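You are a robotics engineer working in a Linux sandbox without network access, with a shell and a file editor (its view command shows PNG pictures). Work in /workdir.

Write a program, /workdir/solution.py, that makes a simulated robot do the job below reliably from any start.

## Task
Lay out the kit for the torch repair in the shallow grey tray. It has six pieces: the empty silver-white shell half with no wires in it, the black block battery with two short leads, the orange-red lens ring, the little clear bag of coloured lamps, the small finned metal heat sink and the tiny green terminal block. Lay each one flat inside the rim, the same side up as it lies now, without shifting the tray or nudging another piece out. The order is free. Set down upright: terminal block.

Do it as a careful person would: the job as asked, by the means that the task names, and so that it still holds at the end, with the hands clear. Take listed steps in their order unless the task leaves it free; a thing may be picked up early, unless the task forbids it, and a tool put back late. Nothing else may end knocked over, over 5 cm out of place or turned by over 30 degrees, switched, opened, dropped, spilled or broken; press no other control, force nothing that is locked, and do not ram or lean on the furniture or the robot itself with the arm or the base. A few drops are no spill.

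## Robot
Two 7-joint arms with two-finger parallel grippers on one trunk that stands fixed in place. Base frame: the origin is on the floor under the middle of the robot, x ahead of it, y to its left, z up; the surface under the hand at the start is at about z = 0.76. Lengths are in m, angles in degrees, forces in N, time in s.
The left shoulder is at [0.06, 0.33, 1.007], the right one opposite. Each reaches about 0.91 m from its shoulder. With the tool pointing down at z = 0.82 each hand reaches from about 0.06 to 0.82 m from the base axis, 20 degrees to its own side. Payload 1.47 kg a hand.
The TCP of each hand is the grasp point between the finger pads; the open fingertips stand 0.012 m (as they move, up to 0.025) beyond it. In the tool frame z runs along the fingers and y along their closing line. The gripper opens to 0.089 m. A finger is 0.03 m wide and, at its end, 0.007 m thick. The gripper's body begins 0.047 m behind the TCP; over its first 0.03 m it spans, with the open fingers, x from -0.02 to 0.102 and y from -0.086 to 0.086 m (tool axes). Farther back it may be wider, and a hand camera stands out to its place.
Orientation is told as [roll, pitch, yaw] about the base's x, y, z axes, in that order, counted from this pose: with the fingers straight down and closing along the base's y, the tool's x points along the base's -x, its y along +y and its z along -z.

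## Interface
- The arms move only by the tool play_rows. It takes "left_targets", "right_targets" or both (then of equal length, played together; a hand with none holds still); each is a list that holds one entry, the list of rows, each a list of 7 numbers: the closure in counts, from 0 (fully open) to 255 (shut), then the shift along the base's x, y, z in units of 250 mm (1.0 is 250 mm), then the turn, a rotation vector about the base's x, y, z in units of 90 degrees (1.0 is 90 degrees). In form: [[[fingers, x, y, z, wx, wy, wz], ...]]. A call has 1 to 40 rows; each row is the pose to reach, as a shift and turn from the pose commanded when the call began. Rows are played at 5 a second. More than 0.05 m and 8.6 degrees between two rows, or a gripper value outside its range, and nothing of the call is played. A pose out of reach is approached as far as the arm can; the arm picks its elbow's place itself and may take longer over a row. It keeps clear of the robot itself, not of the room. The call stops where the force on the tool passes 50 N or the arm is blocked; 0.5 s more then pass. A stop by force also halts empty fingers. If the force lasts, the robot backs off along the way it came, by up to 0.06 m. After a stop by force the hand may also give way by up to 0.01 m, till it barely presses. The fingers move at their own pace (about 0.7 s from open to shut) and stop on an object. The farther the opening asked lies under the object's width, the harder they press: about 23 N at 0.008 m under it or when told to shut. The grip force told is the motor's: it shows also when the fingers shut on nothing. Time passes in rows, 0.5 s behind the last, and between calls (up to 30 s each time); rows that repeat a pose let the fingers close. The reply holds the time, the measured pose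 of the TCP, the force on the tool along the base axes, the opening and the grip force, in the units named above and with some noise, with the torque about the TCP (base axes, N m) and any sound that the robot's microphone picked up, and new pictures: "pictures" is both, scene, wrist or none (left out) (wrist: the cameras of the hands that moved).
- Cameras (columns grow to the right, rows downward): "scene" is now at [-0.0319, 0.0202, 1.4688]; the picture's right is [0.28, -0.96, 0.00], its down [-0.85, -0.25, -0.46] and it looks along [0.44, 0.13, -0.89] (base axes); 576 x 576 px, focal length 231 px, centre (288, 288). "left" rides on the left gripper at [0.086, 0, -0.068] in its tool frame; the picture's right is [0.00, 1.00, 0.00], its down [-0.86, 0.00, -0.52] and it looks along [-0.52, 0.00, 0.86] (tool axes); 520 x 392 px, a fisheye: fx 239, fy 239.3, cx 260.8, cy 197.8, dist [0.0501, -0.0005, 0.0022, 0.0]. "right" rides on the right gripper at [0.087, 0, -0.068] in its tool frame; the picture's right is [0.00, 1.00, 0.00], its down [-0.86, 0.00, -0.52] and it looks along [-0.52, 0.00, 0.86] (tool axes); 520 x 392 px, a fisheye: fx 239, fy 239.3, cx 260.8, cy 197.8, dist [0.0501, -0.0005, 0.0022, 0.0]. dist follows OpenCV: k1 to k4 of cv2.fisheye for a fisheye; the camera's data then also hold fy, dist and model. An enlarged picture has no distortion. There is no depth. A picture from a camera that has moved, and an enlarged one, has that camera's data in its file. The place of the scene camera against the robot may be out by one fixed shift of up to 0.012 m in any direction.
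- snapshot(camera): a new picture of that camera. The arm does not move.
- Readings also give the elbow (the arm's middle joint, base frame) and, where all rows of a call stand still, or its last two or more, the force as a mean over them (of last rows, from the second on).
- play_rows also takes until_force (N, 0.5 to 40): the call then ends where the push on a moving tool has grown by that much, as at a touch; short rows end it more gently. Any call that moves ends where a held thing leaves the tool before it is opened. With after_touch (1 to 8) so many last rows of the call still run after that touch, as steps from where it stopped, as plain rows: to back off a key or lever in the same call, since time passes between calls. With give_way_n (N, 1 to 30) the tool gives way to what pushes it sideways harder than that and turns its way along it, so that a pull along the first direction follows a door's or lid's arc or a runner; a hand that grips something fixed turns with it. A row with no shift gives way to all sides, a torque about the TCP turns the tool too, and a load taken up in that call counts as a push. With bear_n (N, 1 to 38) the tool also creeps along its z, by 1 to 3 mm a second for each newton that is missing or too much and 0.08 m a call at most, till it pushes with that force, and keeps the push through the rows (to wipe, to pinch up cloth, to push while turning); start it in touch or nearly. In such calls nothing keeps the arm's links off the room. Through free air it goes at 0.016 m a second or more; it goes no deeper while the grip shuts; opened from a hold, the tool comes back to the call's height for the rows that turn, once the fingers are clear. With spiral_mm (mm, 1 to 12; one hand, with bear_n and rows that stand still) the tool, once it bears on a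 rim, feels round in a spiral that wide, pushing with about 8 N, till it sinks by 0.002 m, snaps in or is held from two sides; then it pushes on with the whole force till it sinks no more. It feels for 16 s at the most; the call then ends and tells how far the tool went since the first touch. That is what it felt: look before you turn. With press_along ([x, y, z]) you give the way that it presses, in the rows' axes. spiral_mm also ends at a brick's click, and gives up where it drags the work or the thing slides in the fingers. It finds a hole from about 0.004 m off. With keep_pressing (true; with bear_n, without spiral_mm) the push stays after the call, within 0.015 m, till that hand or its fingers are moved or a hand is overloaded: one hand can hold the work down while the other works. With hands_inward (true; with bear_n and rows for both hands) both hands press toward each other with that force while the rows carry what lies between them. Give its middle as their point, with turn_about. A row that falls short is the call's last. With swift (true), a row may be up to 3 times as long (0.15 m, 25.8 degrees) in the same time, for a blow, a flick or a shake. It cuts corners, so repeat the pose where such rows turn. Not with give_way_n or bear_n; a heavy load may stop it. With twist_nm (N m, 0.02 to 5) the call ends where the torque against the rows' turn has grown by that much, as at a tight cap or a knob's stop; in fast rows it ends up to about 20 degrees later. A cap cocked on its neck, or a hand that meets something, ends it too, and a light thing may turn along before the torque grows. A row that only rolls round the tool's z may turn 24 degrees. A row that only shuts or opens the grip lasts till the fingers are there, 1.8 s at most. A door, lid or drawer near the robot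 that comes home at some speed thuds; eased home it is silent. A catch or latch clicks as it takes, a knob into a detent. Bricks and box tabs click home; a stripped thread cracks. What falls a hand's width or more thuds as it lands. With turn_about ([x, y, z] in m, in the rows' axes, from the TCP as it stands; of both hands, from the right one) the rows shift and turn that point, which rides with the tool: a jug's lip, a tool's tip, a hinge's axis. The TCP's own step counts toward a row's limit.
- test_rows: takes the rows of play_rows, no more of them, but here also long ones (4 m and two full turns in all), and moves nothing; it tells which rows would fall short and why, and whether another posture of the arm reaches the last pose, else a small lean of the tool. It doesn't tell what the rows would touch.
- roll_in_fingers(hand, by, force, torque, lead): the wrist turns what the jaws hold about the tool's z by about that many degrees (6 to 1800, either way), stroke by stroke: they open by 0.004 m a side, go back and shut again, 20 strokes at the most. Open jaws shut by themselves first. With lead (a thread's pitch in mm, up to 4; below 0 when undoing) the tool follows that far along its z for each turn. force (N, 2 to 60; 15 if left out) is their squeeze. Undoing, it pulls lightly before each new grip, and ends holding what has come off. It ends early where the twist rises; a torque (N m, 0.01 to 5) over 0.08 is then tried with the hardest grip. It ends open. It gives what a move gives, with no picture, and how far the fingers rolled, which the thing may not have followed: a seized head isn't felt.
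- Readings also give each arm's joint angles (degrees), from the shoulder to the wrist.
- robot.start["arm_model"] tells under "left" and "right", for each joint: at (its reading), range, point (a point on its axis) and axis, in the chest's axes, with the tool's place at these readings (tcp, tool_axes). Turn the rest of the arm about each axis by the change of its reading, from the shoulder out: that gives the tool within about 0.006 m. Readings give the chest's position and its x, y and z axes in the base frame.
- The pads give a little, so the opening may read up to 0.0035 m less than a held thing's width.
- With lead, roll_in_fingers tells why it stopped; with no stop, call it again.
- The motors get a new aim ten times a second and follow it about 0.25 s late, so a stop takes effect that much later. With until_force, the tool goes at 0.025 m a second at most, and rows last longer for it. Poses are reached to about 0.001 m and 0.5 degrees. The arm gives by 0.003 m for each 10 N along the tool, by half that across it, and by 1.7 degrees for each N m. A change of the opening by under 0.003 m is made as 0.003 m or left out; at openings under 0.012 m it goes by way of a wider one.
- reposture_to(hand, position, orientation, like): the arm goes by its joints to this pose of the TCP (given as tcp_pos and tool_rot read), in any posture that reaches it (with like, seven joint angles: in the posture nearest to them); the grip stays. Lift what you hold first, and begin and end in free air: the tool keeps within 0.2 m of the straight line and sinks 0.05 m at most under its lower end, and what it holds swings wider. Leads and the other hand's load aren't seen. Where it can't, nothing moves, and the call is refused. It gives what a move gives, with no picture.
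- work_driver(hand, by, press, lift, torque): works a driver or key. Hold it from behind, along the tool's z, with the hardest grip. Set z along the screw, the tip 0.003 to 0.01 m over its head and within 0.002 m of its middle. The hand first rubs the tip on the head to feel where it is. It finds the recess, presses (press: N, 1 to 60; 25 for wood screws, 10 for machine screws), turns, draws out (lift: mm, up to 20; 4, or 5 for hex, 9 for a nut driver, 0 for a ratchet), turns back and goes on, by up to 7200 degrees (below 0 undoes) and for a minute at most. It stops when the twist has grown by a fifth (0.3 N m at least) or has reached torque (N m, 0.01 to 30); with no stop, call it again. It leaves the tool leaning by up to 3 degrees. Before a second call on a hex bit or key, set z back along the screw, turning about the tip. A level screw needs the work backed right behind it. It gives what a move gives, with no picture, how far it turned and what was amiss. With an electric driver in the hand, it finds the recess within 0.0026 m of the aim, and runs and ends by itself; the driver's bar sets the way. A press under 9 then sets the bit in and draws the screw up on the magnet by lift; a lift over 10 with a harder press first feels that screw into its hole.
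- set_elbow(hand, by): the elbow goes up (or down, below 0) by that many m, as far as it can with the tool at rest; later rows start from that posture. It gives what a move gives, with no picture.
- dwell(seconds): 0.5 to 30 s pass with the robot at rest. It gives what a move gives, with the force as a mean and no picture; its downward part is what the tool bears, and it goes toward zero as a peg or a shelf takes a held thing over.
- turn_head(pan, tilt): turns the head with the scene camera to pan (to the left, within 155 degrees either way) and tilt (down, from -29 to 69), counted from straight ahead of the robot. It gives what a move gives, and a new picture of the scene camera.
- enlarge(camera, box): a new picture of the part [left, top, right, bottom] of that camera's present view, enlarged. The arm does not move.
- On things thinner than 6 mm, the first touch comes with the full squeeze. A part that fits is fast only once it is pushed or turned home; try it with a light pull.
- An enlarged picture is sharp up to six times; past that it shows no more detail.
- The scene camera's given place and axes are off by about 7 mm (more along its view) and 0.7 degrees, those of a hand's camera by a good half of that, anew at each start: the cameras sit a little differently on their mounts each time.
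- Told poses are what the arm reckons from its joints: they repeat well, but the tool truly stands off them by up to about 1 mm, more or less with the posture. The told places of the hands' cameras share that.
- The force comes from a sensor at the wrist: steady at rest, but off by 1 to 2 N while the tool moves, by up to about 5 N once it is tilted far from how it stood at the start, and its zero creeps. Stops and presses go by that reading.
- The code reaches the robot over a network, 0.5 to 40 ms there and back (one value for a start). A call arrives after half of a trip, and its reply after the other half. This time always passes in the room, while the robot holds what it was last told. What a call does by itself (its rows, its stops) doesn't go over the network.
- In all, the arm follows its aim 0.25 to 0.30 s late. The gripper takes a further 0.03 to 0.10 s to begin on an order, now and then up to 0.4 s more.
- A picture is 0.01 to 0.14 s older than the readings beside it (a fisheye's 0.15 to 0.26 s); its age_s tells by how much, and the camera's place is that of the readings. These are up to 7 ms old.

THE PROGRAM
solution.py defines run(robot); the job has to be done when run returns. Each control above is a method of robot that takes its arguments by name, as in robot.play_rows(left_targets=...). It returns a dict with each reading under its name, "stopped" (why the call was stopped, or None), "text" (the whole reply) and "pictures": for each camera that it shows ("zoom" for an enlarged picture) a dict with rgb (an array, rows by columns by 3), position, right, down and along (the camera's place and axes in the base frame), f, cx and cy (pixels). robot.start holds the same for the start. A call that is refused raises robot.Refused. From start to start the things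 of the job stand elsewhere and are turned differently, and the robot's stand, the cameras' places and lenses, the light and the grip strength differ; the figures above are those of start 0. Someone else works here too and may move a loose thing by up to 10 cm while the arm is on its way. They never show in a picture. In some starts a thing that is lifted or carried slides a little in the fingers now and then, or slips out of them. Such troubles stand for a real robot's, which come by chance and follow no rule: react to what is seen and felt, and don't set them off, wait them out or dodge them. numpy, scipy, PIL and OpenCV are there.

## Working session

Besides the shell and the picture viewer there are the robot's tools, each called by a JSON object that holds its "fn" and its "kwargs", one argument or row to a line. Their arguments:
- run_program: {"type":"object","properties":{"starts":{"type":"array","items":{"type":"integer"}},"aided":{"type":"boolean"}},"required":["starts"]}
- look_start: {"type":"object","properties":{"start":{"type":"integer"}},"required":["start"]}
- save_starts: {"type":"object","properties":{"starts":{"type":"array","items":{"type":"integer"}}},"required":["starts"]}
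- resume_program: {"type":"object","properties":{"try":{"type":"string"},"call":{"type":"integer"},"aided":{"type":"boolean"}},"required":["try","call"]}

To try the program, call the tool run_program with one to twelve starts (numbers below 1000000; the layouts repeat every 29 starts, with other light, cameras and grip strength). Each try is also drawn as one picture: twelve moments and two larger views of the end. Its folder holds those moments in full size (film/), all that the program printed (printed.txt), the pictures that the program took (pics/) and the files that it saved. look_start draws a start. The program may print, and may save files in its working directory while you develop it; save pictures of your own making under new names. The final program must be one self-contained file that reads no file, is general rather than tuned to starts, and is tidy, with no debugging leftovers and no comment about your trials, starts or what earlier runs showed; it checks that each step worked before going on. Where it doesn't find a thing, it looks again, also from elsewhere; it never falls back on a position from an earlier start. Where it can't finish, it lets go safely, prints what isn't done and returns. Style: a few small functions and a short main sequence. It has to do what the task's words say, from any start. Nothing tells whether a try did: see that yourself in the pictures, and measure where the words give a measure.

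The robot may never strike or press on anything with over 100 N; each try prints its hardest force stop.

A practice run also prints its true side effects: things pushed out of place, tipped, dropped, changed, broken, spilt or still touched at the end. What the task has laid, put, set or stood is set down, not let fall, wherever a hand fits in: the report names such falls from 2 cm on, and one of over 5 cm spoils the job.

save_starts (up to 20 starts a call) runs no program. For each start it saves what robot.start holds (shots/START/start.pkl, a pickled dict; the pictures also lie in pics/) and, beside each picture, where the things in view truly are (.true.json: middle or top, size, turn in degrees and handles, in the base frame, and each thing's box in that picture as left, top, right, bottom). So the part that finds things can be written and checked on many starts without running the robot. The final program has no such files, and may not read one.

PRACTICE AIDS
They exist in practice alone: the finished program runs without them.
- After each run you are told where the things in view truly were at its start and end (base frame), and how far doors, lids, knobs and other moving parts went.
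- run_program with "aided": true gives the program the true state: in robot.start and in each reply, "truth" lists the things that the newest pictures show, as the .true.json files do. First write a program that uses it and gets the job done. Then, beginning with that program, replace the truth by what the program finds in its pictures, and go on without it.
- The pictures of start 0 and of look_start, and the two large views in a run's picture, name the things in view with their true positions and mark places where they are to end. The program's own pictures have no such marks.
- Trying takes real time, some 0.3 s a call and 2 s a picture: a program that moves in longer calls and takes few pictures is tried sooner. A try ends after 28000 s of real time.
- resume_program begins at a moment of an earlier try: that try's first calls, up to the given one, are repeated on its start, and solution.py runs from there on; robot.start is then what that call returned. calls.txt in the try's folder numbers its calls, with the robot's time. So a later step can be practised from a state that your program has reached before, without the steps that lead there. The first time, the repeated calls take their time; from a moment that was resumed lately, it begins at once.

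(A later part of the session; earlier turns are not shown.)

View /workdir/v/p.png

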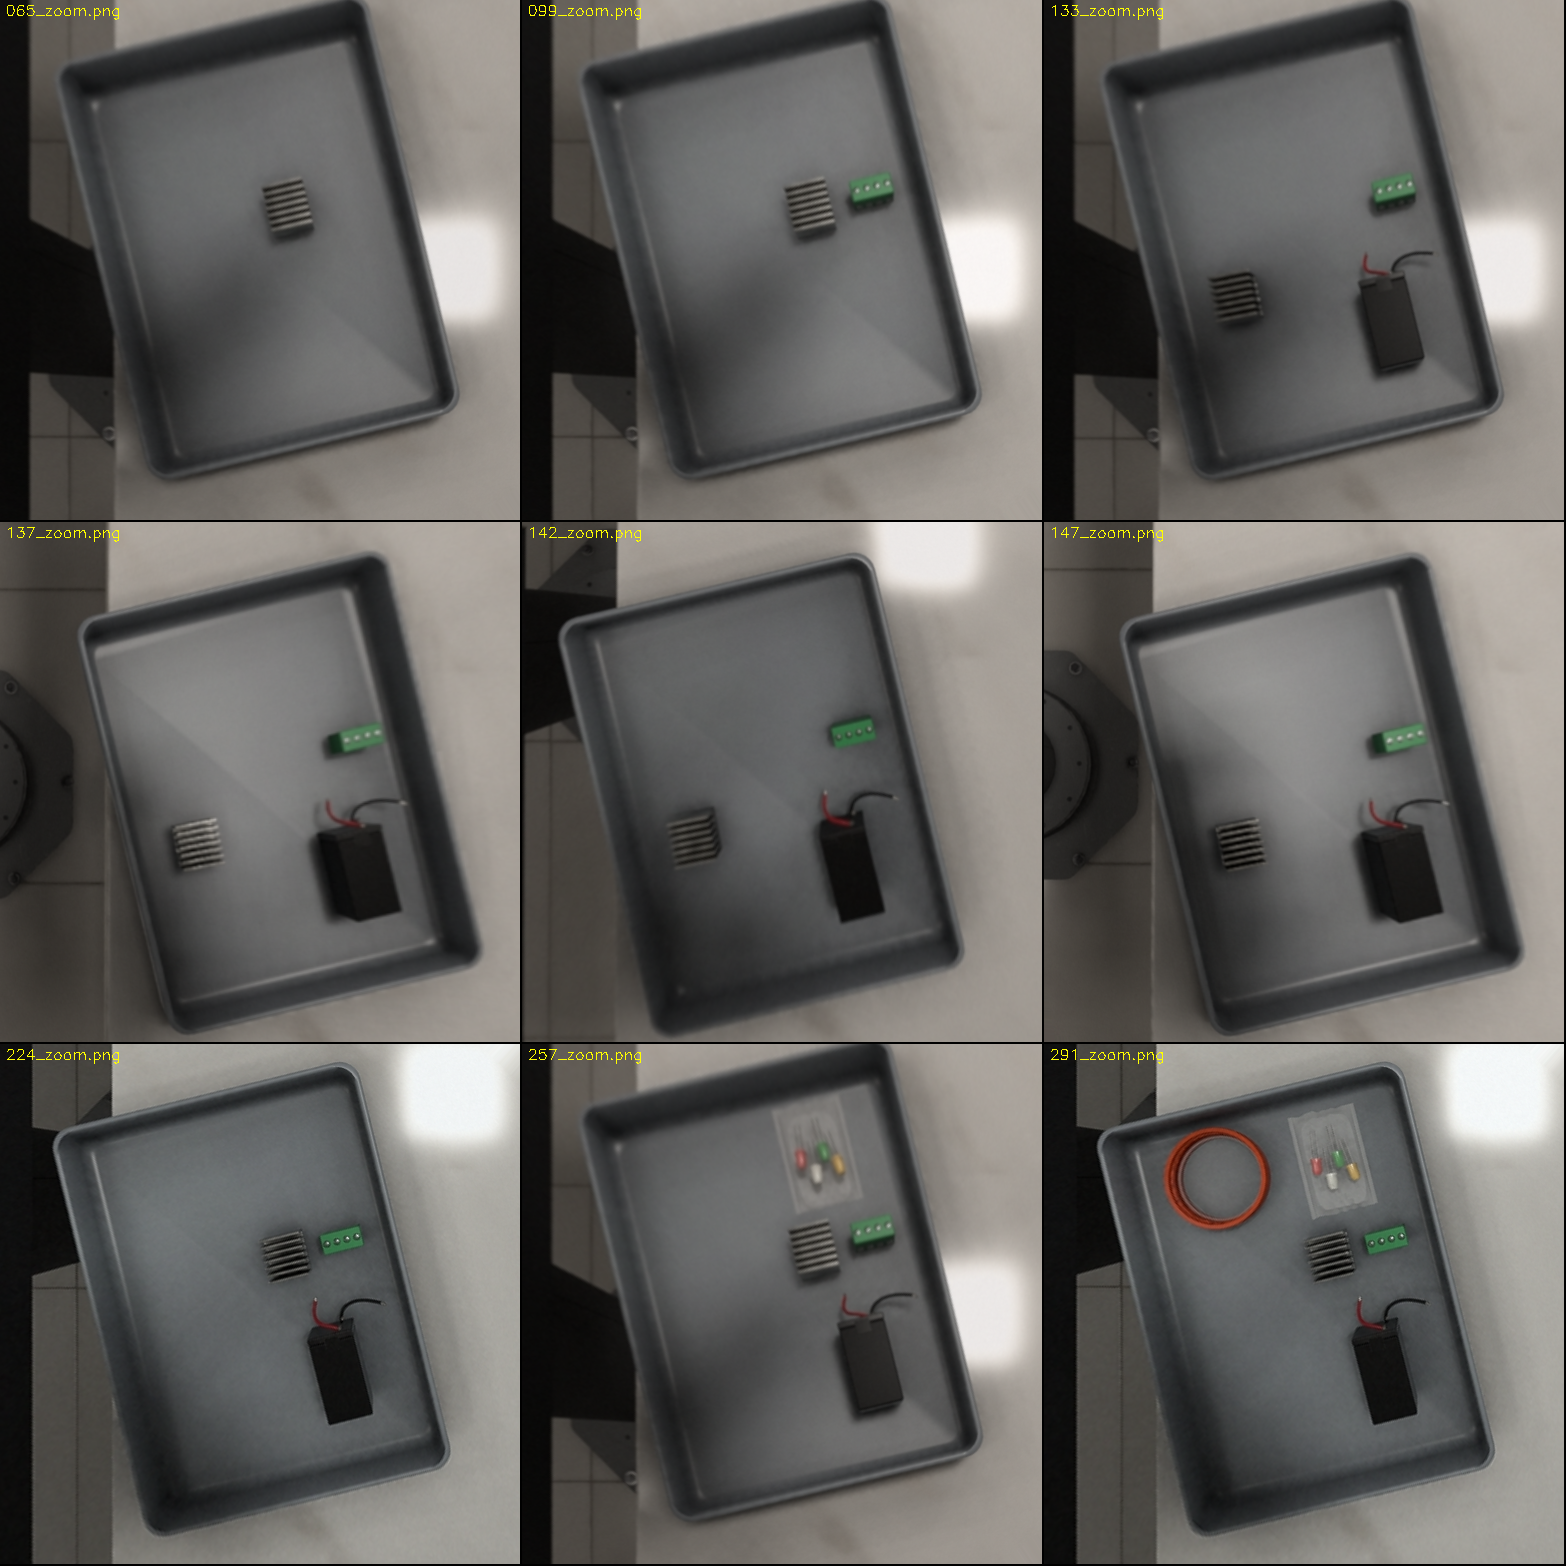

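{"fn": "run_program", "kwargs": {
  "starts": [310,311,312,313,314,315,316,317,318],
  "aided": false
}}

```text
start 310: the program ran to its end; ended at 290 s after 221 calls; force stops 0; side effects: none; picture: runs/041_start310/film.png
truly, at the start (base frame, m): lens ring middle [0.73, 0.037, 0.765], turned -90.0 degrees; parts tray top [0.371, 0.175, 0.764], turned 70.0 degrees; upper torch shell middle [0.364, 0.414, 0.771], turned 104.0 degrees; torch battery middle [0.427, -0.098, 0.77], turned 42.0 degrees; small parts bag middle [0.272, -0.3, 0.766], turned -41.0 degrees; used heat sink middle [0.351, -0.35, 0.766], turned 167.0 degrees; terminal block middle [0.42, -0.351, 0.766], turned -45.0 degrees; parts tray middle [0.371, 0.175, 0.772], turned 70.0 degrees; stylus middle [0.52, -0.101, 0.764], turned 75.0 degrees; block battery middle [0.505, -0.279, 0.768], turned 82.0 degrees; volume knob middle [0.558, 0.314, 0.771], turned to 70.0 degrees (shut 0.0, open 270.0); phone middle [0.601, 0.236, 0.764], turned -78.0 degrees; circuit board middle [0.605, -0.195, 0.767], turned -84.0 degrees; bass knob middle [0.554, 0.333, 0.771], turned to -0.0 degrees (shut -135.0, open 135.0); red clip jaw middle [0.63, 0.121, 0.767], turned to -0.0 degrees (shut 0.0, open 14.0); torch reflector middle [0.611, 0.043, 0.777], turned -58.0 degrees
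truly, at the end (base frame, m): lens ring middle [0.328, 0.125, 0.769], turned -153.0 degrees; parts tray top [0.371, 0.175, 0.764], turned 70.0 degrees; upper torch shell middle [0.352, 0.216, 0.775], turned 70.0 degrees; torch battery middle [0.415, 0.219, 0.774], turned 70.0 degrees; small parts bag middle [0.382, 0.106, 0.77], turned -20.0 degrees; used heat sink middle [0.386, 0.156, 0.77], turned -111.0 degrees; terminal block middle [0.412, 0.146, 0.77], turned -20.0 degrees; torch tail cap middle [0.57, 0.52, 0.844], turned -90.0 degrees; pocket torch switch middle [0.555, 0.52, 0.802], slid to -0.0 (shut 0.0, open 0.006); pocket torch middle [0.57, 0.52, 0.798], turned -90.0 degrees; red probe lead middle [0.557, -0.498, 0.766]; cell tester sliding contact middle [0.59, 0.695, 0.79], slid to 0.0 (shut 0.0, open 0.012); sponge middle [0.37, 0.9, 0.776]; cell tester middle [0.61, 0.655, 0.776], turned -90.0 degrees; rechargeable cell middle [0.555, 0.792, 0.771], turned -91.0 degrees; glass fuse middle [0.506, -0.36, 0.763], turned -75.0 degrees
truly, parts that move: volume knob turns from 0 (shut) to 270 (open) degrees: 70 at the start, 70 to 70 on the way, 70 at the end; bass knob turns from -135 (shut) to 135 (open) degrees: -0 at the start, -0 to -0 on the way, -0 at the end; red clip jaw turns from 0 (shut) to 14 (open) degrees: -0 at the start, -0 to -0 on the way, -0 at the end; pocket torch switch slides from 0 (shut) to 6 (open) mm: -0 at the start, -0 to -0 on the way, -0 at the end; cell tester sliding contact slides from 0 (shut) to 12 (open) mm: 0 at the start, 0 to 0 on the way, 0 at the end; treble knob turns from -135 (shut) to 135 (open) degrees: 50 at the start, 50 to 50 on the way, 50 at the end; phone power button slides from 0 (shut) to 0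 (open) mm: -0 at the start, -0 to -0 on the way, -0 at the end; multimeter dial turns from -60 (shut) to 60 (open) degrees: -60 at the start, -60 to -60 on the way, -60 at the end
Setback with the battery: the battery is not where it was expected
All six pieces lie in the tray.

start 311: the program ran to its end; ended at 261 s after 203 calls; force stops 0; side effects: none; picture: runs/041_start311/film.png
truly, at the start (base frame, m): lens ring middle [0.78, 0.087, 0.765], turned -90.0 degrees; parts tray top [0.36, 0.051, 0.764], turned 177.0 degrees; upper torch shell middle [0.491, 0.455, 0.771], turned -73.0 degrees; torch battery middle [0.378, -0.241, 0.77], turned 106.0 degrees; small parts bag middle [0.407, -0.126, 0.766], turned 164.0 degrees; used heat sink middle [0.409, -0.311, 0.766], turned 26.0 degrees; terminal block middle [0.363, -0.07, 0.766], turned -2.0 degrees; parts tray middle [0.36, 0.051, 0.772], turned 177.0 degrees; block battery middle [0.555, -0.229, 0.768], turned 82.0 degrees; glass fuse middle [0.556, -0.31, 0.763], turned -75.0 degrees; torch reflector middle [0.661, 0.093, 0.777], turned -58.0 degrees; stylus middle [0.57, -0.051, 0.764], turned 75.0 degrees; red probe middle [0.612, -0.266, 0.765], turned 90.0 degrees; red clip jaw middle [0.68, 0.171, 0.767], turned to -0.0 degrees (shut 0.0, open 14.0); phone middle [0.651, 0.286, 0.764], turned -78.0 degrees; circuit board middle [0.655, -0.145, 0.767], turned -84.0 degrees
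truly, at the end (base frame, m): lens ring middle [0.422, 0.023, 0.769], turned -94.0 degrees; parts tray top [0.36, 0.051, 0.764], turned 177.0 degrees; upper torch shell middle [0.327, 0.02, 0.775], turned 176.0 degrees; torch battery middle [0.305, 0.078, 0.774], turned 177.0 degrees; small parts bag middle [0.423, 0.082, 0.77], turned 86.0 degrees; used heat sink middle [0.373, 0.068, 0.77], turned 176.0 degrees; terminal block middle [0.375, 0.102, 0.77], turned 87.0 degrees; torch tail cap middle [0.62, 0.57, 0.844], turned -90.0 degrees; pocket torch switch middle [0.605, 0.57, 0.802], slid to -0.0 (shut 0.0, open 0.006); pocket torch middle [0.62, 0.57, 0.798], turned -90.0 degrees; red probe lead middle [0.607, -0.448, 0.766]; screw jar lid middle [0.71, -0.77, 0.979], turned -90.0 degrees
truly, parts that move: red clip jaw turns from 0 (shut) to 14 (open) degrees: -0 at the start, -0 to -0 on the way, -0 at the end; pocket torch switch slides from 0 (shut) to 6 (open) mm: -0 at the start, -0 to -0 on the way, -0 at the end; torch slide switch slides from 0 (shut) to 4 (open) mm: 0 at the start, 0 to 0 on the way, 0 at the end; treble knob turns from -135 (shut) to 135 (open) degrees: 50 at the start, 50 to 50 on the way, 50 at the end; bass knob turns from -135 (shut) to 135 (open) degrees: -0 at the start, -0 to -0 on the way, -0 at the end; volume knob turns from 0 (shut) to 270 (open) degrees: 70 at the start, 70 to 70 on the way, 70 at the end
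All six pieces lie in the tray.

start 312: the program ran to its end; ended at 364 s after 271 calls; force stops 0; side effects: none; picture: runs/041_start312/film.png
truly, at the start (base frame, m): lens ring middle [0.73, 0.087, 0.765], turned -90.0 degrees; parts tray top [0.351, 0.072, 0.764], turned 83.0 degrees; upper torch shell middle [0.426, 0.355, 0.771], turned 68.0 degrees; torch battery middle [0.482, 0.076, 0.77], turned 9.0 degrees; small parts bag middle [0.236, -0.168, 0.766], turned -94.0 degrees; used heat sink middle [0.265, -0.112, 0.766], turned 125.0 degrees; terminal block middle [0.354, -0.209, 0.766], turned 114.0 degrees; block battery middle [0.505, -0.229, 0.768], turned 82.0 degrees; stylus middle [0.52, -0.051, 0.764], turned 75.0 degrees; glass fuse middle [0.506, -0.31, 0.763], turned -75.0 degrees; circuit board middle [0.605, -0.145, 0.767], turned -84.0 degrees; red probe middle [0.562, -0.266, 0.765], turned 90.0 degrees; parts tray middle [0.351, 0.072, 0.772], turned 83.0 degrees; black probe middle [0.612, -0.266, 0.766], turned 90.0 degrees; volume knob middle [0.558, 0.364, 0.771], turned to 70.0 degrees (shut 0.0, open 270.0); phone middle [0.601, 0.286, 0.764], turned -78.0 degrees
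truly, at the end (base frame, m): lens ring middle [0.317, 0.012, 0.769], turned -143.0 degrees; parts tray top [0.352, 0.072, 0.764], turned 83.0 degrees; upper torch shell middle [0.326, 0.107, 0.775], turned -97.0 degrees; torch battery middle [0.397, 0.105, 0.774], turned -97.0 degrees; small parts bag middle [0.376, 0.012, 0.77], turned -7.0 degrees; used heat sink middle [0.368, 0.057, 0.77], turned 83.0 degrees; terminal block middle [0.4, 0.054, 0.77], turned 173.0 degrees; torch tail cap middle [0.57, 0.57, 0.844], turned -90.0 degrees; pocket torch middle [0.57, 0.57, 0.798], turned -90.0 degrees; screw jar lid middle [0.66, -0.77, 0.979], turned -90.0 degrees; red probe lead middle [0.557, -0.448, 0.766]; cell tester sliding contact middle [0.59, 0.745, 0.79], slid to 0.0 (shut 0.0, open 0.012); screw jar middle [0.66, -0.77, 0.939], turned -90.0 degrees; cell tester middle [0.61, 0.705, 0.776], turned -90.0 degrees; rechargeable cell middle [0.555, 0.842, 0.771], turned -91.0 degrees
truly, parts that move: volume knob turns from 0 (shut) to 270 (open) degrees: 70 at the start, 70 to 70 on the way, 70 at the end; pocket torch switch slides from 0 (shut) to 6 (open) mm: -0 at the start, -0 to -0 on the way, -0 at the end; cell tester sliding contact slides from 0 (shut) to 12 (open) mm: 0 at the start, 0 to 0 on the way, 0 at the end; treble knob turns from -135 (shut) to 135 (open) degrees: 50 at the start, 50 to 50 on the way, 50 at the end; red clip jaw turns from 0 (shut) to 14 (open) degrees: -0 at the start, -0 to -0 on the way, -0 at the end; phone power button slides from 0 (shut) to 0 (open) mm: -0 at the start, -0 to -0 on the way, -0 at the end; bass knob turns from -135 (shut) to 135 (open) degrees: -0 at the start, -0 to -0 on the way, -0 at the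 end; phone volume down button slides from 0 (shut) to 0 (open) mm: -0 at the start, -0 to -0 on the way, -0 at the end
The heat sink is not at its place in the tray.
All six pieces lie in the tray.

start 313: the program ran to its end; ended at 284 s after 226 calls; force stops 0; side effects: none; picture: runs/041_start313/film.png
truly, at the start (base frame, m): lens ring middle [0.78, 0.087, 0.765], turned -90.0 degrees; parts tray top [0.382, 0.104, 0.764], turned 50.0 degrees; upper torch shell middle [0.351, 0.393, 0.771], turned 56.0 degrees; torch battery middle [0.322, -0.092, 0.77], turned -50.0 degrees; small parts bag middle [0.333, -0.261, 0.766], turned 34.0 degrees; used heat sink middle [0.44, -0.09, 0.766], turned 106.0 degrees; terminal block middle [0.268, -0.157, 0.766], turned -141.0 degrees; parts tray middle [0.382, 0.104, 0.772], turned 50.0 degrees; block battery middle [0.555, -0.229, 0.768], turned 82.0 degrees; stylus middle [0.57, -0.051, 0.764], turned 75.0 degrees; glass fuse middle [0.556, -0.31, 0.763], turned -75.0 degrees; circuit board middle [0.655, -0.145, 0.767], turned -84.0 degrees; red probe middle [0.612, -0.266, 0.765], turned 90.0 degrees; volume knob middle [0.608, 0.364, 0.771], turned to 70.0 degrees (shut 0.0, open 270.0); phone middle [0.651, 0.286, 0.764], turned -78.0 degrees; bass knob middle [0.604, 0.383, 0.771], turned to -0.0 degrees (shut -135.0, open 135.0)
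truly, at the end (base frame, m): lens ring middle [0.323, 0.071, 0.769], turned 178.0 degrees; parts tray top [0.382, 0.104, 0.764], turned 50.0 degrees; upper torch shell middle [0.377, 0.147, 0.775], turned 51.0 degrees; torch battery middle [0.437, 0.13, 0.774], turned 51.0 degrees; small parts bag middle [0.369, 0.036, 0.77], turned 140.0 degrees; used heat sink middle [0.388, 0.081, 0.77], turned 50.0 degrees; terminal block middle [0.412, 0.061, 0.77], turned 140.0 degrees; torch tail cap middle [0.62, 0.57, 0.844], turned -90.0 degrees; pocket torch switch middle [0.605, 0.57, 0.802], slid to -0.0 (shut 0.0, open 0.006); pocket torch middle [0.62, 0.57, 0.798], turned -90.0 degrees; red probe lead middle [0.607, -0.448, 0.766]; screw jar lid middle [0.71, -0.77, 0.979], turned -90.0 degrees
truly, parts that move: volume knob turns from 0 (shut) to 270 (open) degrees: 70 at the start, 70 to 70 on the way, 70 at the end; bass knob turns from -135 (shut) to 135 (open) degrees: -0 at the start, -0 to -0 on the way, -0 at the end; pocket torch switch slides from 0 (shut) to 6 (open) mm: -0 at the start, -0 to -0 on the way, -0 at the end; red clip jaw turns from 0 (shut) to 14 (open) degrees: -0 at the start, -0 to -0 on the way, -0 at the end; phone power button slides from 0 (shut) to 0 (open) mm: -0 at the start, -0 to -0 on the way, -0 at the end; torch slide switch slides from 0 (shut) to 4 (open) mm: 0 at the start, 0 to 0 on the way, 0 at the end; treble knob turns from -135 (shut) to 135 (open) degrees: 50 at the start, 50 to 50 on the way, 50 at the end
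Setback with the battery: stopped in row 4 (left hand): the held thing left the tool; the commanded pose is now the measured one
All six pieces lie in the tray.

start 314: the program ran to its end; ended at 266 s after 205 calls; force stops 0; side effects: none; picture: runs/041_start314/film.png
truly, at the start (base frame, m): lens ring middle [0.73, 0.087, 0.765], turned -90.0 degrees; parts tray top [0.44, 0.11, 0.764], turned -90.0 degrees; upper torch shell middle [0.299, 0.454, 0.771], turned -139.0 degrees; torch battery middle [0.307, 0.07, 0.77], turned 57.0 degrees; small parts bag middle [0.448, -0.074, 0.766], turned -131.0 degrees; used heat sink middle [0.346, -0.22, 0.766], turned -128.0 degrees; terminal block middle [0.382, -0.102, 0.766], turned -92.0 degrees; volume knob middle [0.558, 0.364, 0.771], turned to 70.0 degrees (shut 0.0, open 270.0); bass knob middle [0.554, 0.383, 0.771], turned to -0.0 degrees (shut -135.0, open 135.0); treble knob middle [0.549, 0.402, 0.771], turned to 50.0 degrees (shut -135.0, open 135.0); block battery middle [0.505, -0.229, 0.768], turned 82.0 degrees; stylus middle [0.52, -0.051, 0.764], turned 75.0 degrees; phone middle [0.601, 0.286, 0.764], turned -78.0 degrees; amplifier middle [0.607, 0.395, 0.77], turned 102.0 degrees; circuit board middle [0.605, -0.145, 0.767], turned -84.0 degrees; red probe middle [0.562, -0.266, 0.765], turned 90.0 degrees
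truly, at the end (base frame, m): lens ring middle [0.415, 0.048, 0.769], turned -146.0 degrees; parts tray top [0.44, 0.11, 0.764], turned -90.0 degrees; upper torch shell middle [0.407, 0.14, 0.775], turned 89.0 degrees; torch battery middle [0.464, 0.166, 0.774], turned 90.0 degrees; small parts bag middle [0.473, 0.051, 0.77], turned 179.0 degrees; used heat sink middle [0.456, 0.098, 0.77], turned -90.0 degrees; terminal block middle [0.488, 0.098, 0.77], turned 0.0 degrees; torch tail cap middle [0.57, 0.57, 0.844], turned -90.0 degrees; pocket torch switch middle [0.555, 0.57, 0.802], slid to -0.0 (shut 0.0, open 0.006); pocket torch middle [0.57, 0.57, 0.798], turned -90.0 degrees; screw jar lid middle [0.66, -0.77, 0.979], turned -90.0 degrees; red probe lead middle [0.557, -0.448, 0.766]; screw jar middle [0.66, -0.77, 0.939], turned -90.0 degrees; treble knob middle [0.549, 0.402, 0.771], turned to 50.0 degrees (shut -135.0, open 135.0); cell tester middle [0.61, 0.705, 0.776], turned -90.0 degrees; bass knob middle [0.554, 0.383, 0.771], turned to -0.0 degrees (shut -135.0, open 135.0)
truly, parts that move: volume knob turns from 0 (shut) to 270 (open) degrees: 70 at the start, 70 to 70 on the way, 70 at the end; bass knob turns from -135 (shut) to 135 (open) degrees: -0 at the start, -0 to -0 on the way, -0 at the end; treble knob turns from -135 (shut) to 135 (open) degrees: 50 at the start, 50 to 50 on the way, 50 at the end; pocket torch switch slides from 0 (shut) to 6 (open) mm: -0 at the start, -0 to -0 on the way, -0 at the end; cell tester sliding contact slides from 0 (shut) to 12 (open) mm: 0 at the start, 0 to 0 on the way, 0 at the end; red clip jaw turns from 0 (shut) to 14 (open) degrees: -0 at the start, -0 to -0 on the way, -0 at the end;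 small black clip jaw turns from 0 (shut) to 14 (open) degrees: -0 at the start, -0 to -0 on the way, -0 at the end; torch slide switch slides from 0 (shut) to 4 (open) mm: 0 at the start, 0 to 0 on the way, 0 at the end
All six pieces lie in the tray.

start 315: the program ran to its end; ended at 265 s after 214 calls; force stops 0; side effects: none; picture: runs/041_start315/film.png
truly, at the start (base frame, m): lens ring middle [0.78, 0.087, 0.765], turned -90.0 degrees; parts tray top [0.344, 0.121, 0.764], turned 96.0 degrees; upper torch shell middle [0.317, 0.336, 0.771], turned 122.0 degrees; torch battery middle [0.326, -0.17, 0.77], turned 72.0 degrees; small parts bag middle [0.462, -0.287, 0.766], turned -94.0 degrees; used heat sink middle [0.465, -0.239, 0.766], turned 56.0 degrees; terminal block middle [0.285, -0.11, 0.766], turned 32.0 degrees; block battery middle [0.555, -0.229, 0.768], turned 82.0 degrees; stylus middle [0.57, -0.05, 0.764], turned 75.0 degrees; parts tray middle [0.344, 0.121, 0.772], turned 96.0 degrees; circuit board middle [0.655, -0.145, 0.767], turned -84.0 degrees; glass fuse middle [0.556, -0.31, 0.763], turned -75.0 degrees; red probe middle [0.612, -0.266, 0.765], turned 90.0 degrees; black probe middle [0.662, -0.266, 0.766], turned 90.0 degrees; torch reflector middle [0.661, 0.093, 0.777], turned -58.0 degrees; red clip jaw middle [0.68, 0.172, 0.767], turned to -0.0 degrees (shut 0.0, open 14.0)
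truly, at the end (base frame, m): lens ring middle [0.326, 0.056, 0.769], turned -146.0 degrees; parts tray top [0.344, 0.121, 0.764], turned 96.0 degrees; upper torch shell middle [0.308, 0.148, 0.775], turned 95.0 degrees; torch battery middle [0.363, 0.18, 0.774], turned 95.0 degrees; small parts bag middle [0.383, 0.065, 0.77], turned 6.0 degrees; used heat sink middle [0.364, 0.11, 0.77], turned 95.0 degrees; terminal block middle [0.396, 0.113, 0.77], turned 6.0 degrees; torch tail cap middle [0.62, 0.57, 0.844], turned -90.0 degrees; pocket torch switch middle [0.605, 0.57, 0.802], slid to -0.0 (shut 0.0, open 0.006); pocket torch middle [0.62, 0.57, 0.798], turned -90.0 degrees; red probe lead middle [0.608, -0.448, 0.766]; screw jar lid middle [0.71, -0.77, 0.979], turned -90.0 degrees
truly, parts that move: red clip jaw turns from 0 (shut) to 14 (open) degrees: -0 at the start, -0 to -0 on the way, -0 at the end; pocket torch switch slides from 0 (shut) to 6 (open) mm: -0 at the start, -0 to -0 on the way, -0 at the end; volume knob turns from 0 (shut) to 270 (open) degrees: 70 at the start, 70 to 70 on the way, 70 at the end; bass knob turns from -135 (shut) to 135 (open) degrees: -0 at the start, -0 to -0 on the way, -0 at the end; treble knob turns from -135 (shut) to 135 (open) degrees: 50 at the start, 50 to 50 on the way, 50 at the end; phone power button slides from 0 (shut) to 0 (open) mm: -0 at the start, -0 to -0 on the way, -0 at the end; torch slide switch slides from 0 (shut) to 4 (open) mm: 0 at the start, 0 to 0 on the way, 0 at the end
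Setback with the heat sink: the heat sink is not where it was expected
All six pieces lie in the tray.

start 316: the program ran to its end; ended at 256 s after 204 calls; force stops 0; side effects: none; picture: runs/041_start316/film.png
truly, at the start (base frame, m): lens ring middle [0.73, 0.037, 0.765], turned -90.0 degrees; parts tray top [0.44, 0.06, 0.764], turned -90.0 degrees; upper torch shell middle [0.357, 0.426, 0.771], turned -74.0 degrees; torch battery middle [0.313, 0.053, 0.77], turned 25.0 degrees; small parts bag middle [0.294, -0.254, 0.766], turned -58.0 degrees; used heat sink middle [0.456, -0.127, 0.766], turned -95.0 degrees; terminal block middle [0.274, -0.146, 0.766], turned -94.0 degrees; stylus middle [0.52, -0.101, 0.764], turned 75.0 degrees; block battery middle [0.505, -0.279, 0.768], turned 82.0 degrees; parts tray middle [0.44, 0.06, 0.772], turned -90.0 degrees; circuit board middle [0.605, -0.195, 0.767], turned -84.0 degrees; red probe middle [0.562, -0.316, 0.765], turned 90.0 degrees; glass fuse middle [0.506, -0.36, 0.763], turned -75.0 degrees; phone middle [0.601, 0.236, 0.764], turned -78.0 degrees; volume knob middle [0.558, 0.314, 0.771], turned to 70.0 degrees (shut 0.0, open 270.0); torch reflector middle [0.611, 0.043, 0.777], turned -58.0 degrees
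truly, at the end (base frame, m): lens ring middle [0.415, -0.004, 0.769], turned -132.0 degrees; parts tray top [0.44, 0.06, 0.764], turned -90.0 degrees; upper torch shell middle [0.411, 0.089, 0.775], turned -90.0 degrees; torch battery middle [0.462, 0.114, 0.774], turned 90.0 degrees; small parts bag middle [0.472, 0.0, 0.77], turned 0.0 degrees; used heat sink middle [0.456, 0.046, 0.77], turned -89.0 degrees; terminal block middle [0.489, 0.047, 0.77], turned -180.0 degrees; torch tail cap middle [0.57, 0.52, 0.844], turned -90.0 degrees; pocket torch switch middle [0.555, 0.52, 0.802], slid to -0.0 (shut 0.0, open 0.006); pocket torch middle [0.57, 0.52, 0.798], turned -90.0 degrees; red probe lead middle [0.557, -0.498, 0.766]; cell tester sliding contact middle [0.59, 0.695, 0.79], slid to 0.0 (shut 0.0, open 0.012); sponge middle [0.37, 0.9, 0.776]; cell tester middle [0.61, 0.655, 0.776], turned -90.0 degrees; rechargeable cell middle [0.555, 0.792, 0.771], turned -91.0 degrees; glass fuse middle [0.506, -0.36, 0.763], turned -75.0 degrees
truly, parts that move: volume knob turns from 0 (shut) to 270 (open) degrees: 70 at the start, 70 to 70 on the way, 70 at the end; pocket torch switch slides from 0 (shut) to 6 (open) mm: -0 at the start, -0 to -0 on the way, -0 at the end; cell tester sliding contact slides from 0 (shut) to 12 (open) mm: 0 at the start, 0 to 0 on the way, 0 at the end; red clip jaw turns from 0 (shut) to 14 (open) degrees: -0 at the start, -0 to -0 on the way, -0 at the end; small black clip jaw turns from 0 (shut) to 14 (open) degrees: -0 at the start, -0 to -0 on the way, -0 at the end; torch slide switch slides from 0 (shut) to 4 (open) mm: 0 at the start, 0 to 0 on the way, 0 at the end; treble knob turns from -135 (shut) to 135 (open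) degrees: 50 at the start, 50 to 50 on the way, 50 at the end; bass knob turns from -135 (shut) to 135 (open) degrees: -0 at the start, -0 to -0 on the way, -0 at the end
All six pieces lie in the tray.

start 317: the program ran to its end; ended at 265 s after 204 calls; force stops 0; side effects: none; picture: runs/041_start317/film.png
truly, at the start (base frame, m): lens ring middle [0.73, 0.037, 0.765], turned -90.0 degrees; parts tray top [0.327, 0.024, 0.764], turned -180.0 degrees; upper torch shell middle [0.261, 0.267, 0.771], turned -153.0 degrees; torch battery middle [0.44, -0.149, 0.77], turned 59.0 degrees; small parts bag middle [0.442, -0.344, 0.766], turned 12.0 degrees; used heat sink middle [0.237, -0.249, 0.766], turned -128.0 degrees; terminal block middle [0.454, -0.289, 0.766], turned 82.0 degrees; red clip jaw middle [0.63, 0.121, 0.767], turned to -0.0 degrees (shut 0.0, open 14.0); black lamp wire middle [0.639, 0.063, 0.782]; phone middle [0.601, 0.236, 0.764], turned -78.0 degrees; torch reflector middle [0.611, 0.043, 0.777], turned -58.0 degrees; yellow lamp wire middle [0.645, 0.053, 0.779]; red lamp wire middle [0.648, 0.05, 0.781]; small black clip jaw middle [0.685, 0.143, 0.767], turned to -0.0 degrees (shut 0.0, open 14.0); torch switch board middle [0.67, 0.088, 0.773], turned -146.0 degrees; lower torch shell middle [0.675, 0.088, 0.769], turned -141.0 degrees
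truly, at the end (base frame, m): lens ring middle [0.391, -0.001, 0.769], turned -86.0 degrees; parts tray top [0.327, 0.024, 0.764], turned -180.0 degrees; upper torch shell middle [0.297, -0.008, 0.775], turned -180.0 degrees; torch battery middle [0.289, 0.065, 0.774], turned 0.0 degrees; small parts bag middle [0.387, 0.057, 0.77], turned 91.0 degrees; used heat sink middle [0.34, 0.039, 0.77], turned -178.0 degrees; terminal block middle [0.34, 0.074, 0.77], turned 91.0 degrees; torch tail cap middle [0.57, 0.52, 0.844], turned -90.0 degrees; pocket torch switch middle [0.555, 0.52, 0.802], slid to -0.0 (shut 0.0, open 0.006); pocket torch middle [0.57, 0.52, 0.798], turned -90.0 degrees; red probe lead middle [0.557, -0.498, 0.766]; cell tester sliding contact middle [0.59, 0.695, 0.79], slid to 0.0 (shut 0.0, open 0.012); sponge middle [0.37, 0.9, 0.776]; cell tester middle [0.61, 0.655, 0.776], turned -90.0 degrees; rechargeable cell middle [0.555, 0.792, 0.771], turned -91.0 degrees; glass fuse middle [0.506, -0.36, 0.763], turned -75.0 degrees
truly, parts that move: red clip jaw turns from 0 (shut) to 14 (open) degrees: -0 at the start, -0 to -0 on the way, -0 at the end; small black clip jaw turns from 0 (shut) to 14 (open) degrees: -0 at the start, -0 to -0 on the way, -0 at the end; pocket torch switch slides from 0 (shut) to 6 (open) mm: -0 at the start, -0 to -0 on the way, -0 at the end; cell tester sliding contact slides from 0 (shut) to 12 (open) mm: 0 at the start, 0 to 0 on the way, 0 at the end; bass knob turns from -135 (shut) to 135 (open) degrees: -0 at the start, -0 to -0 on the way, -0 at the end; multimeter dial turns from -60 (shut) to 60 (open) degrees: -60 at the start, -60 to -60 on the way, -60 at the end; torch slide switch slides from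 0 (shut) to 4 (open) mm: 0 at the start, 0 to 0 on the way, 0 at the end; treble knob turns from -135 (shut) to 135 (open) degrees: 50 at the start, 50 to 50 on the way, 50 at the end
All six pieces lie in the tray.

start 318: the program ran to its end; ended at 420 s after 291 calls; force stops 0; side effects: none; picture: runs/041_start318/film.png
truly, at the start (base frame, m): lens ring middle [0.73, 0.087, 0.765], turned -90.0 degrees; parts tray top [0.416, 0.138, 0.764], turned -83.0 degrees; upper torch shell middle [0.362, 0.46, 0.771], turned 2.0 degrees; torch battery middle [0.264, -0.068, 0.77], turned 42.0 degrees; small parts bag middle [0.385, -0.136, 0.766], turned 59.0 degrees; used heat sink middle [0.423, -0.291, 0.766], turned -144.0 degrees; terminal block middle [0.389, -0.032, 0.766], turned -9.0 degrees; stylus middle [0.52, -0.05, 0.764], turned 75.0 degrees; block battery middle [0.505, -0.229, 0.768], turned 82.0 degrees; circuit board middle [0.605, -0.145, 0.767], turned -84.0 degrees; volume knob middle [0.558, 0.364, 0.771], turned to 70.0 degrees (shut 0.0, open 270.0); bass knob middle [0.554, 0.383, 0.771], turned to -0.0 degrees (shut -135.0, open 135.0); treble knob middle [0.549, 0.402, 0.771], turned to 50.0 degrees (shut -135.0, open 135.0); red probe middle [0.562, -0.266, 0.765], turned 90.0 degrees; phone middle [0.601, 0.287, 0.764], turned -78.0 degrees; glass fuse middle [0.506, -0.31, 0.763], turned -75.0 degrees
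truly, at the end (base frame, m): lens ring middle [0.433, 0.204, 0.769], turned -140.0 degrees; parts tray top [0.416, 0.138, 0.764], turned -83.0 degrees; upper torch shell middle [0.453, 0.116, 0.775], turned -83.0 degrees; torch battery middle [0.379, 0.096, 0.774], turned 97.0 degrees; small parts bag middle [0.376, 0.197, 0.77], turned 7.0 degrees; used heat sink middle [0.397, 0.152, 0.77], turned 98.0 degrees; terminal block middle [0.366, 0.147, 0.77], turned 7.0 degrees; torch tail cap middle [0.57, 0.57, 0.844], turned -90.0 degrees; pocket torch switch middle [0.555, 0.57, 0.802], slid to -0.0 (shut 0.0, open 0.006); pocket torch middle [0.57, 0.57, 0.798], turned -90.0 degrees; screw jar lid middle [0.66, -0.77, 0.979], turned -90.0 degrees; red probe lead middle [0.558, -0.448, 0.766]; screw jar middle [0.66, -0.77, 0.939], turned -90.0 degrees; cell tester sliding contact middle [0.59, 0.745, 0.79], slid to 0.0 (shut 0.0, open 0.012); treble knob middle [0.549, 0.402, 0.771], turned to 50.0 degrees (shut -135.0, open 135.0); cell tester middle [0.61, 0.705, 0.776], turned -90.0 degrees
truly, parts that move: volume knob turns from 0 (shut) to 270 (open) degrees: 70 at the start, 70 to 70 on the way, 70 at the end; bass knob turns from -135 (shut) to 135 (open) degrees: -0 at the start, -0 to -0 on the way, -0 at the end; treble knob turns from -135 (shut) to 135 (open) degrees: 50 at the start, 50 to 50 on the way, 50 at the end; pocket torch switch slides from 0 (shut) to 6 (open) mm: -0 at the start, -0 to -0 on the way, -0 at the end; cell tester sliding contact slides from 0 (shut) to 12 (open) mm: 0 at the start, 0 to 0 on the way, 0 at the end; red clip jaw turns from 0 (shut) to 14 (open) degrees: -0 at the start, -0 to -0 on the way, -0 at the end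; phone power button slides from 0 (shut) to 0 (open) mm: -0 at the start, -0 to -0 on the way, -0 at the end; torch slide switch slides from 0 (shut) to 4 (open) mm: 0 at the start, 0 to 0 on the way, 0 at the end
Setback with the heat sink: stopped in row 16 (right hand): the held thing left the tool; the commanded pose is now the measured one
All six pieces lie in the tray.
```

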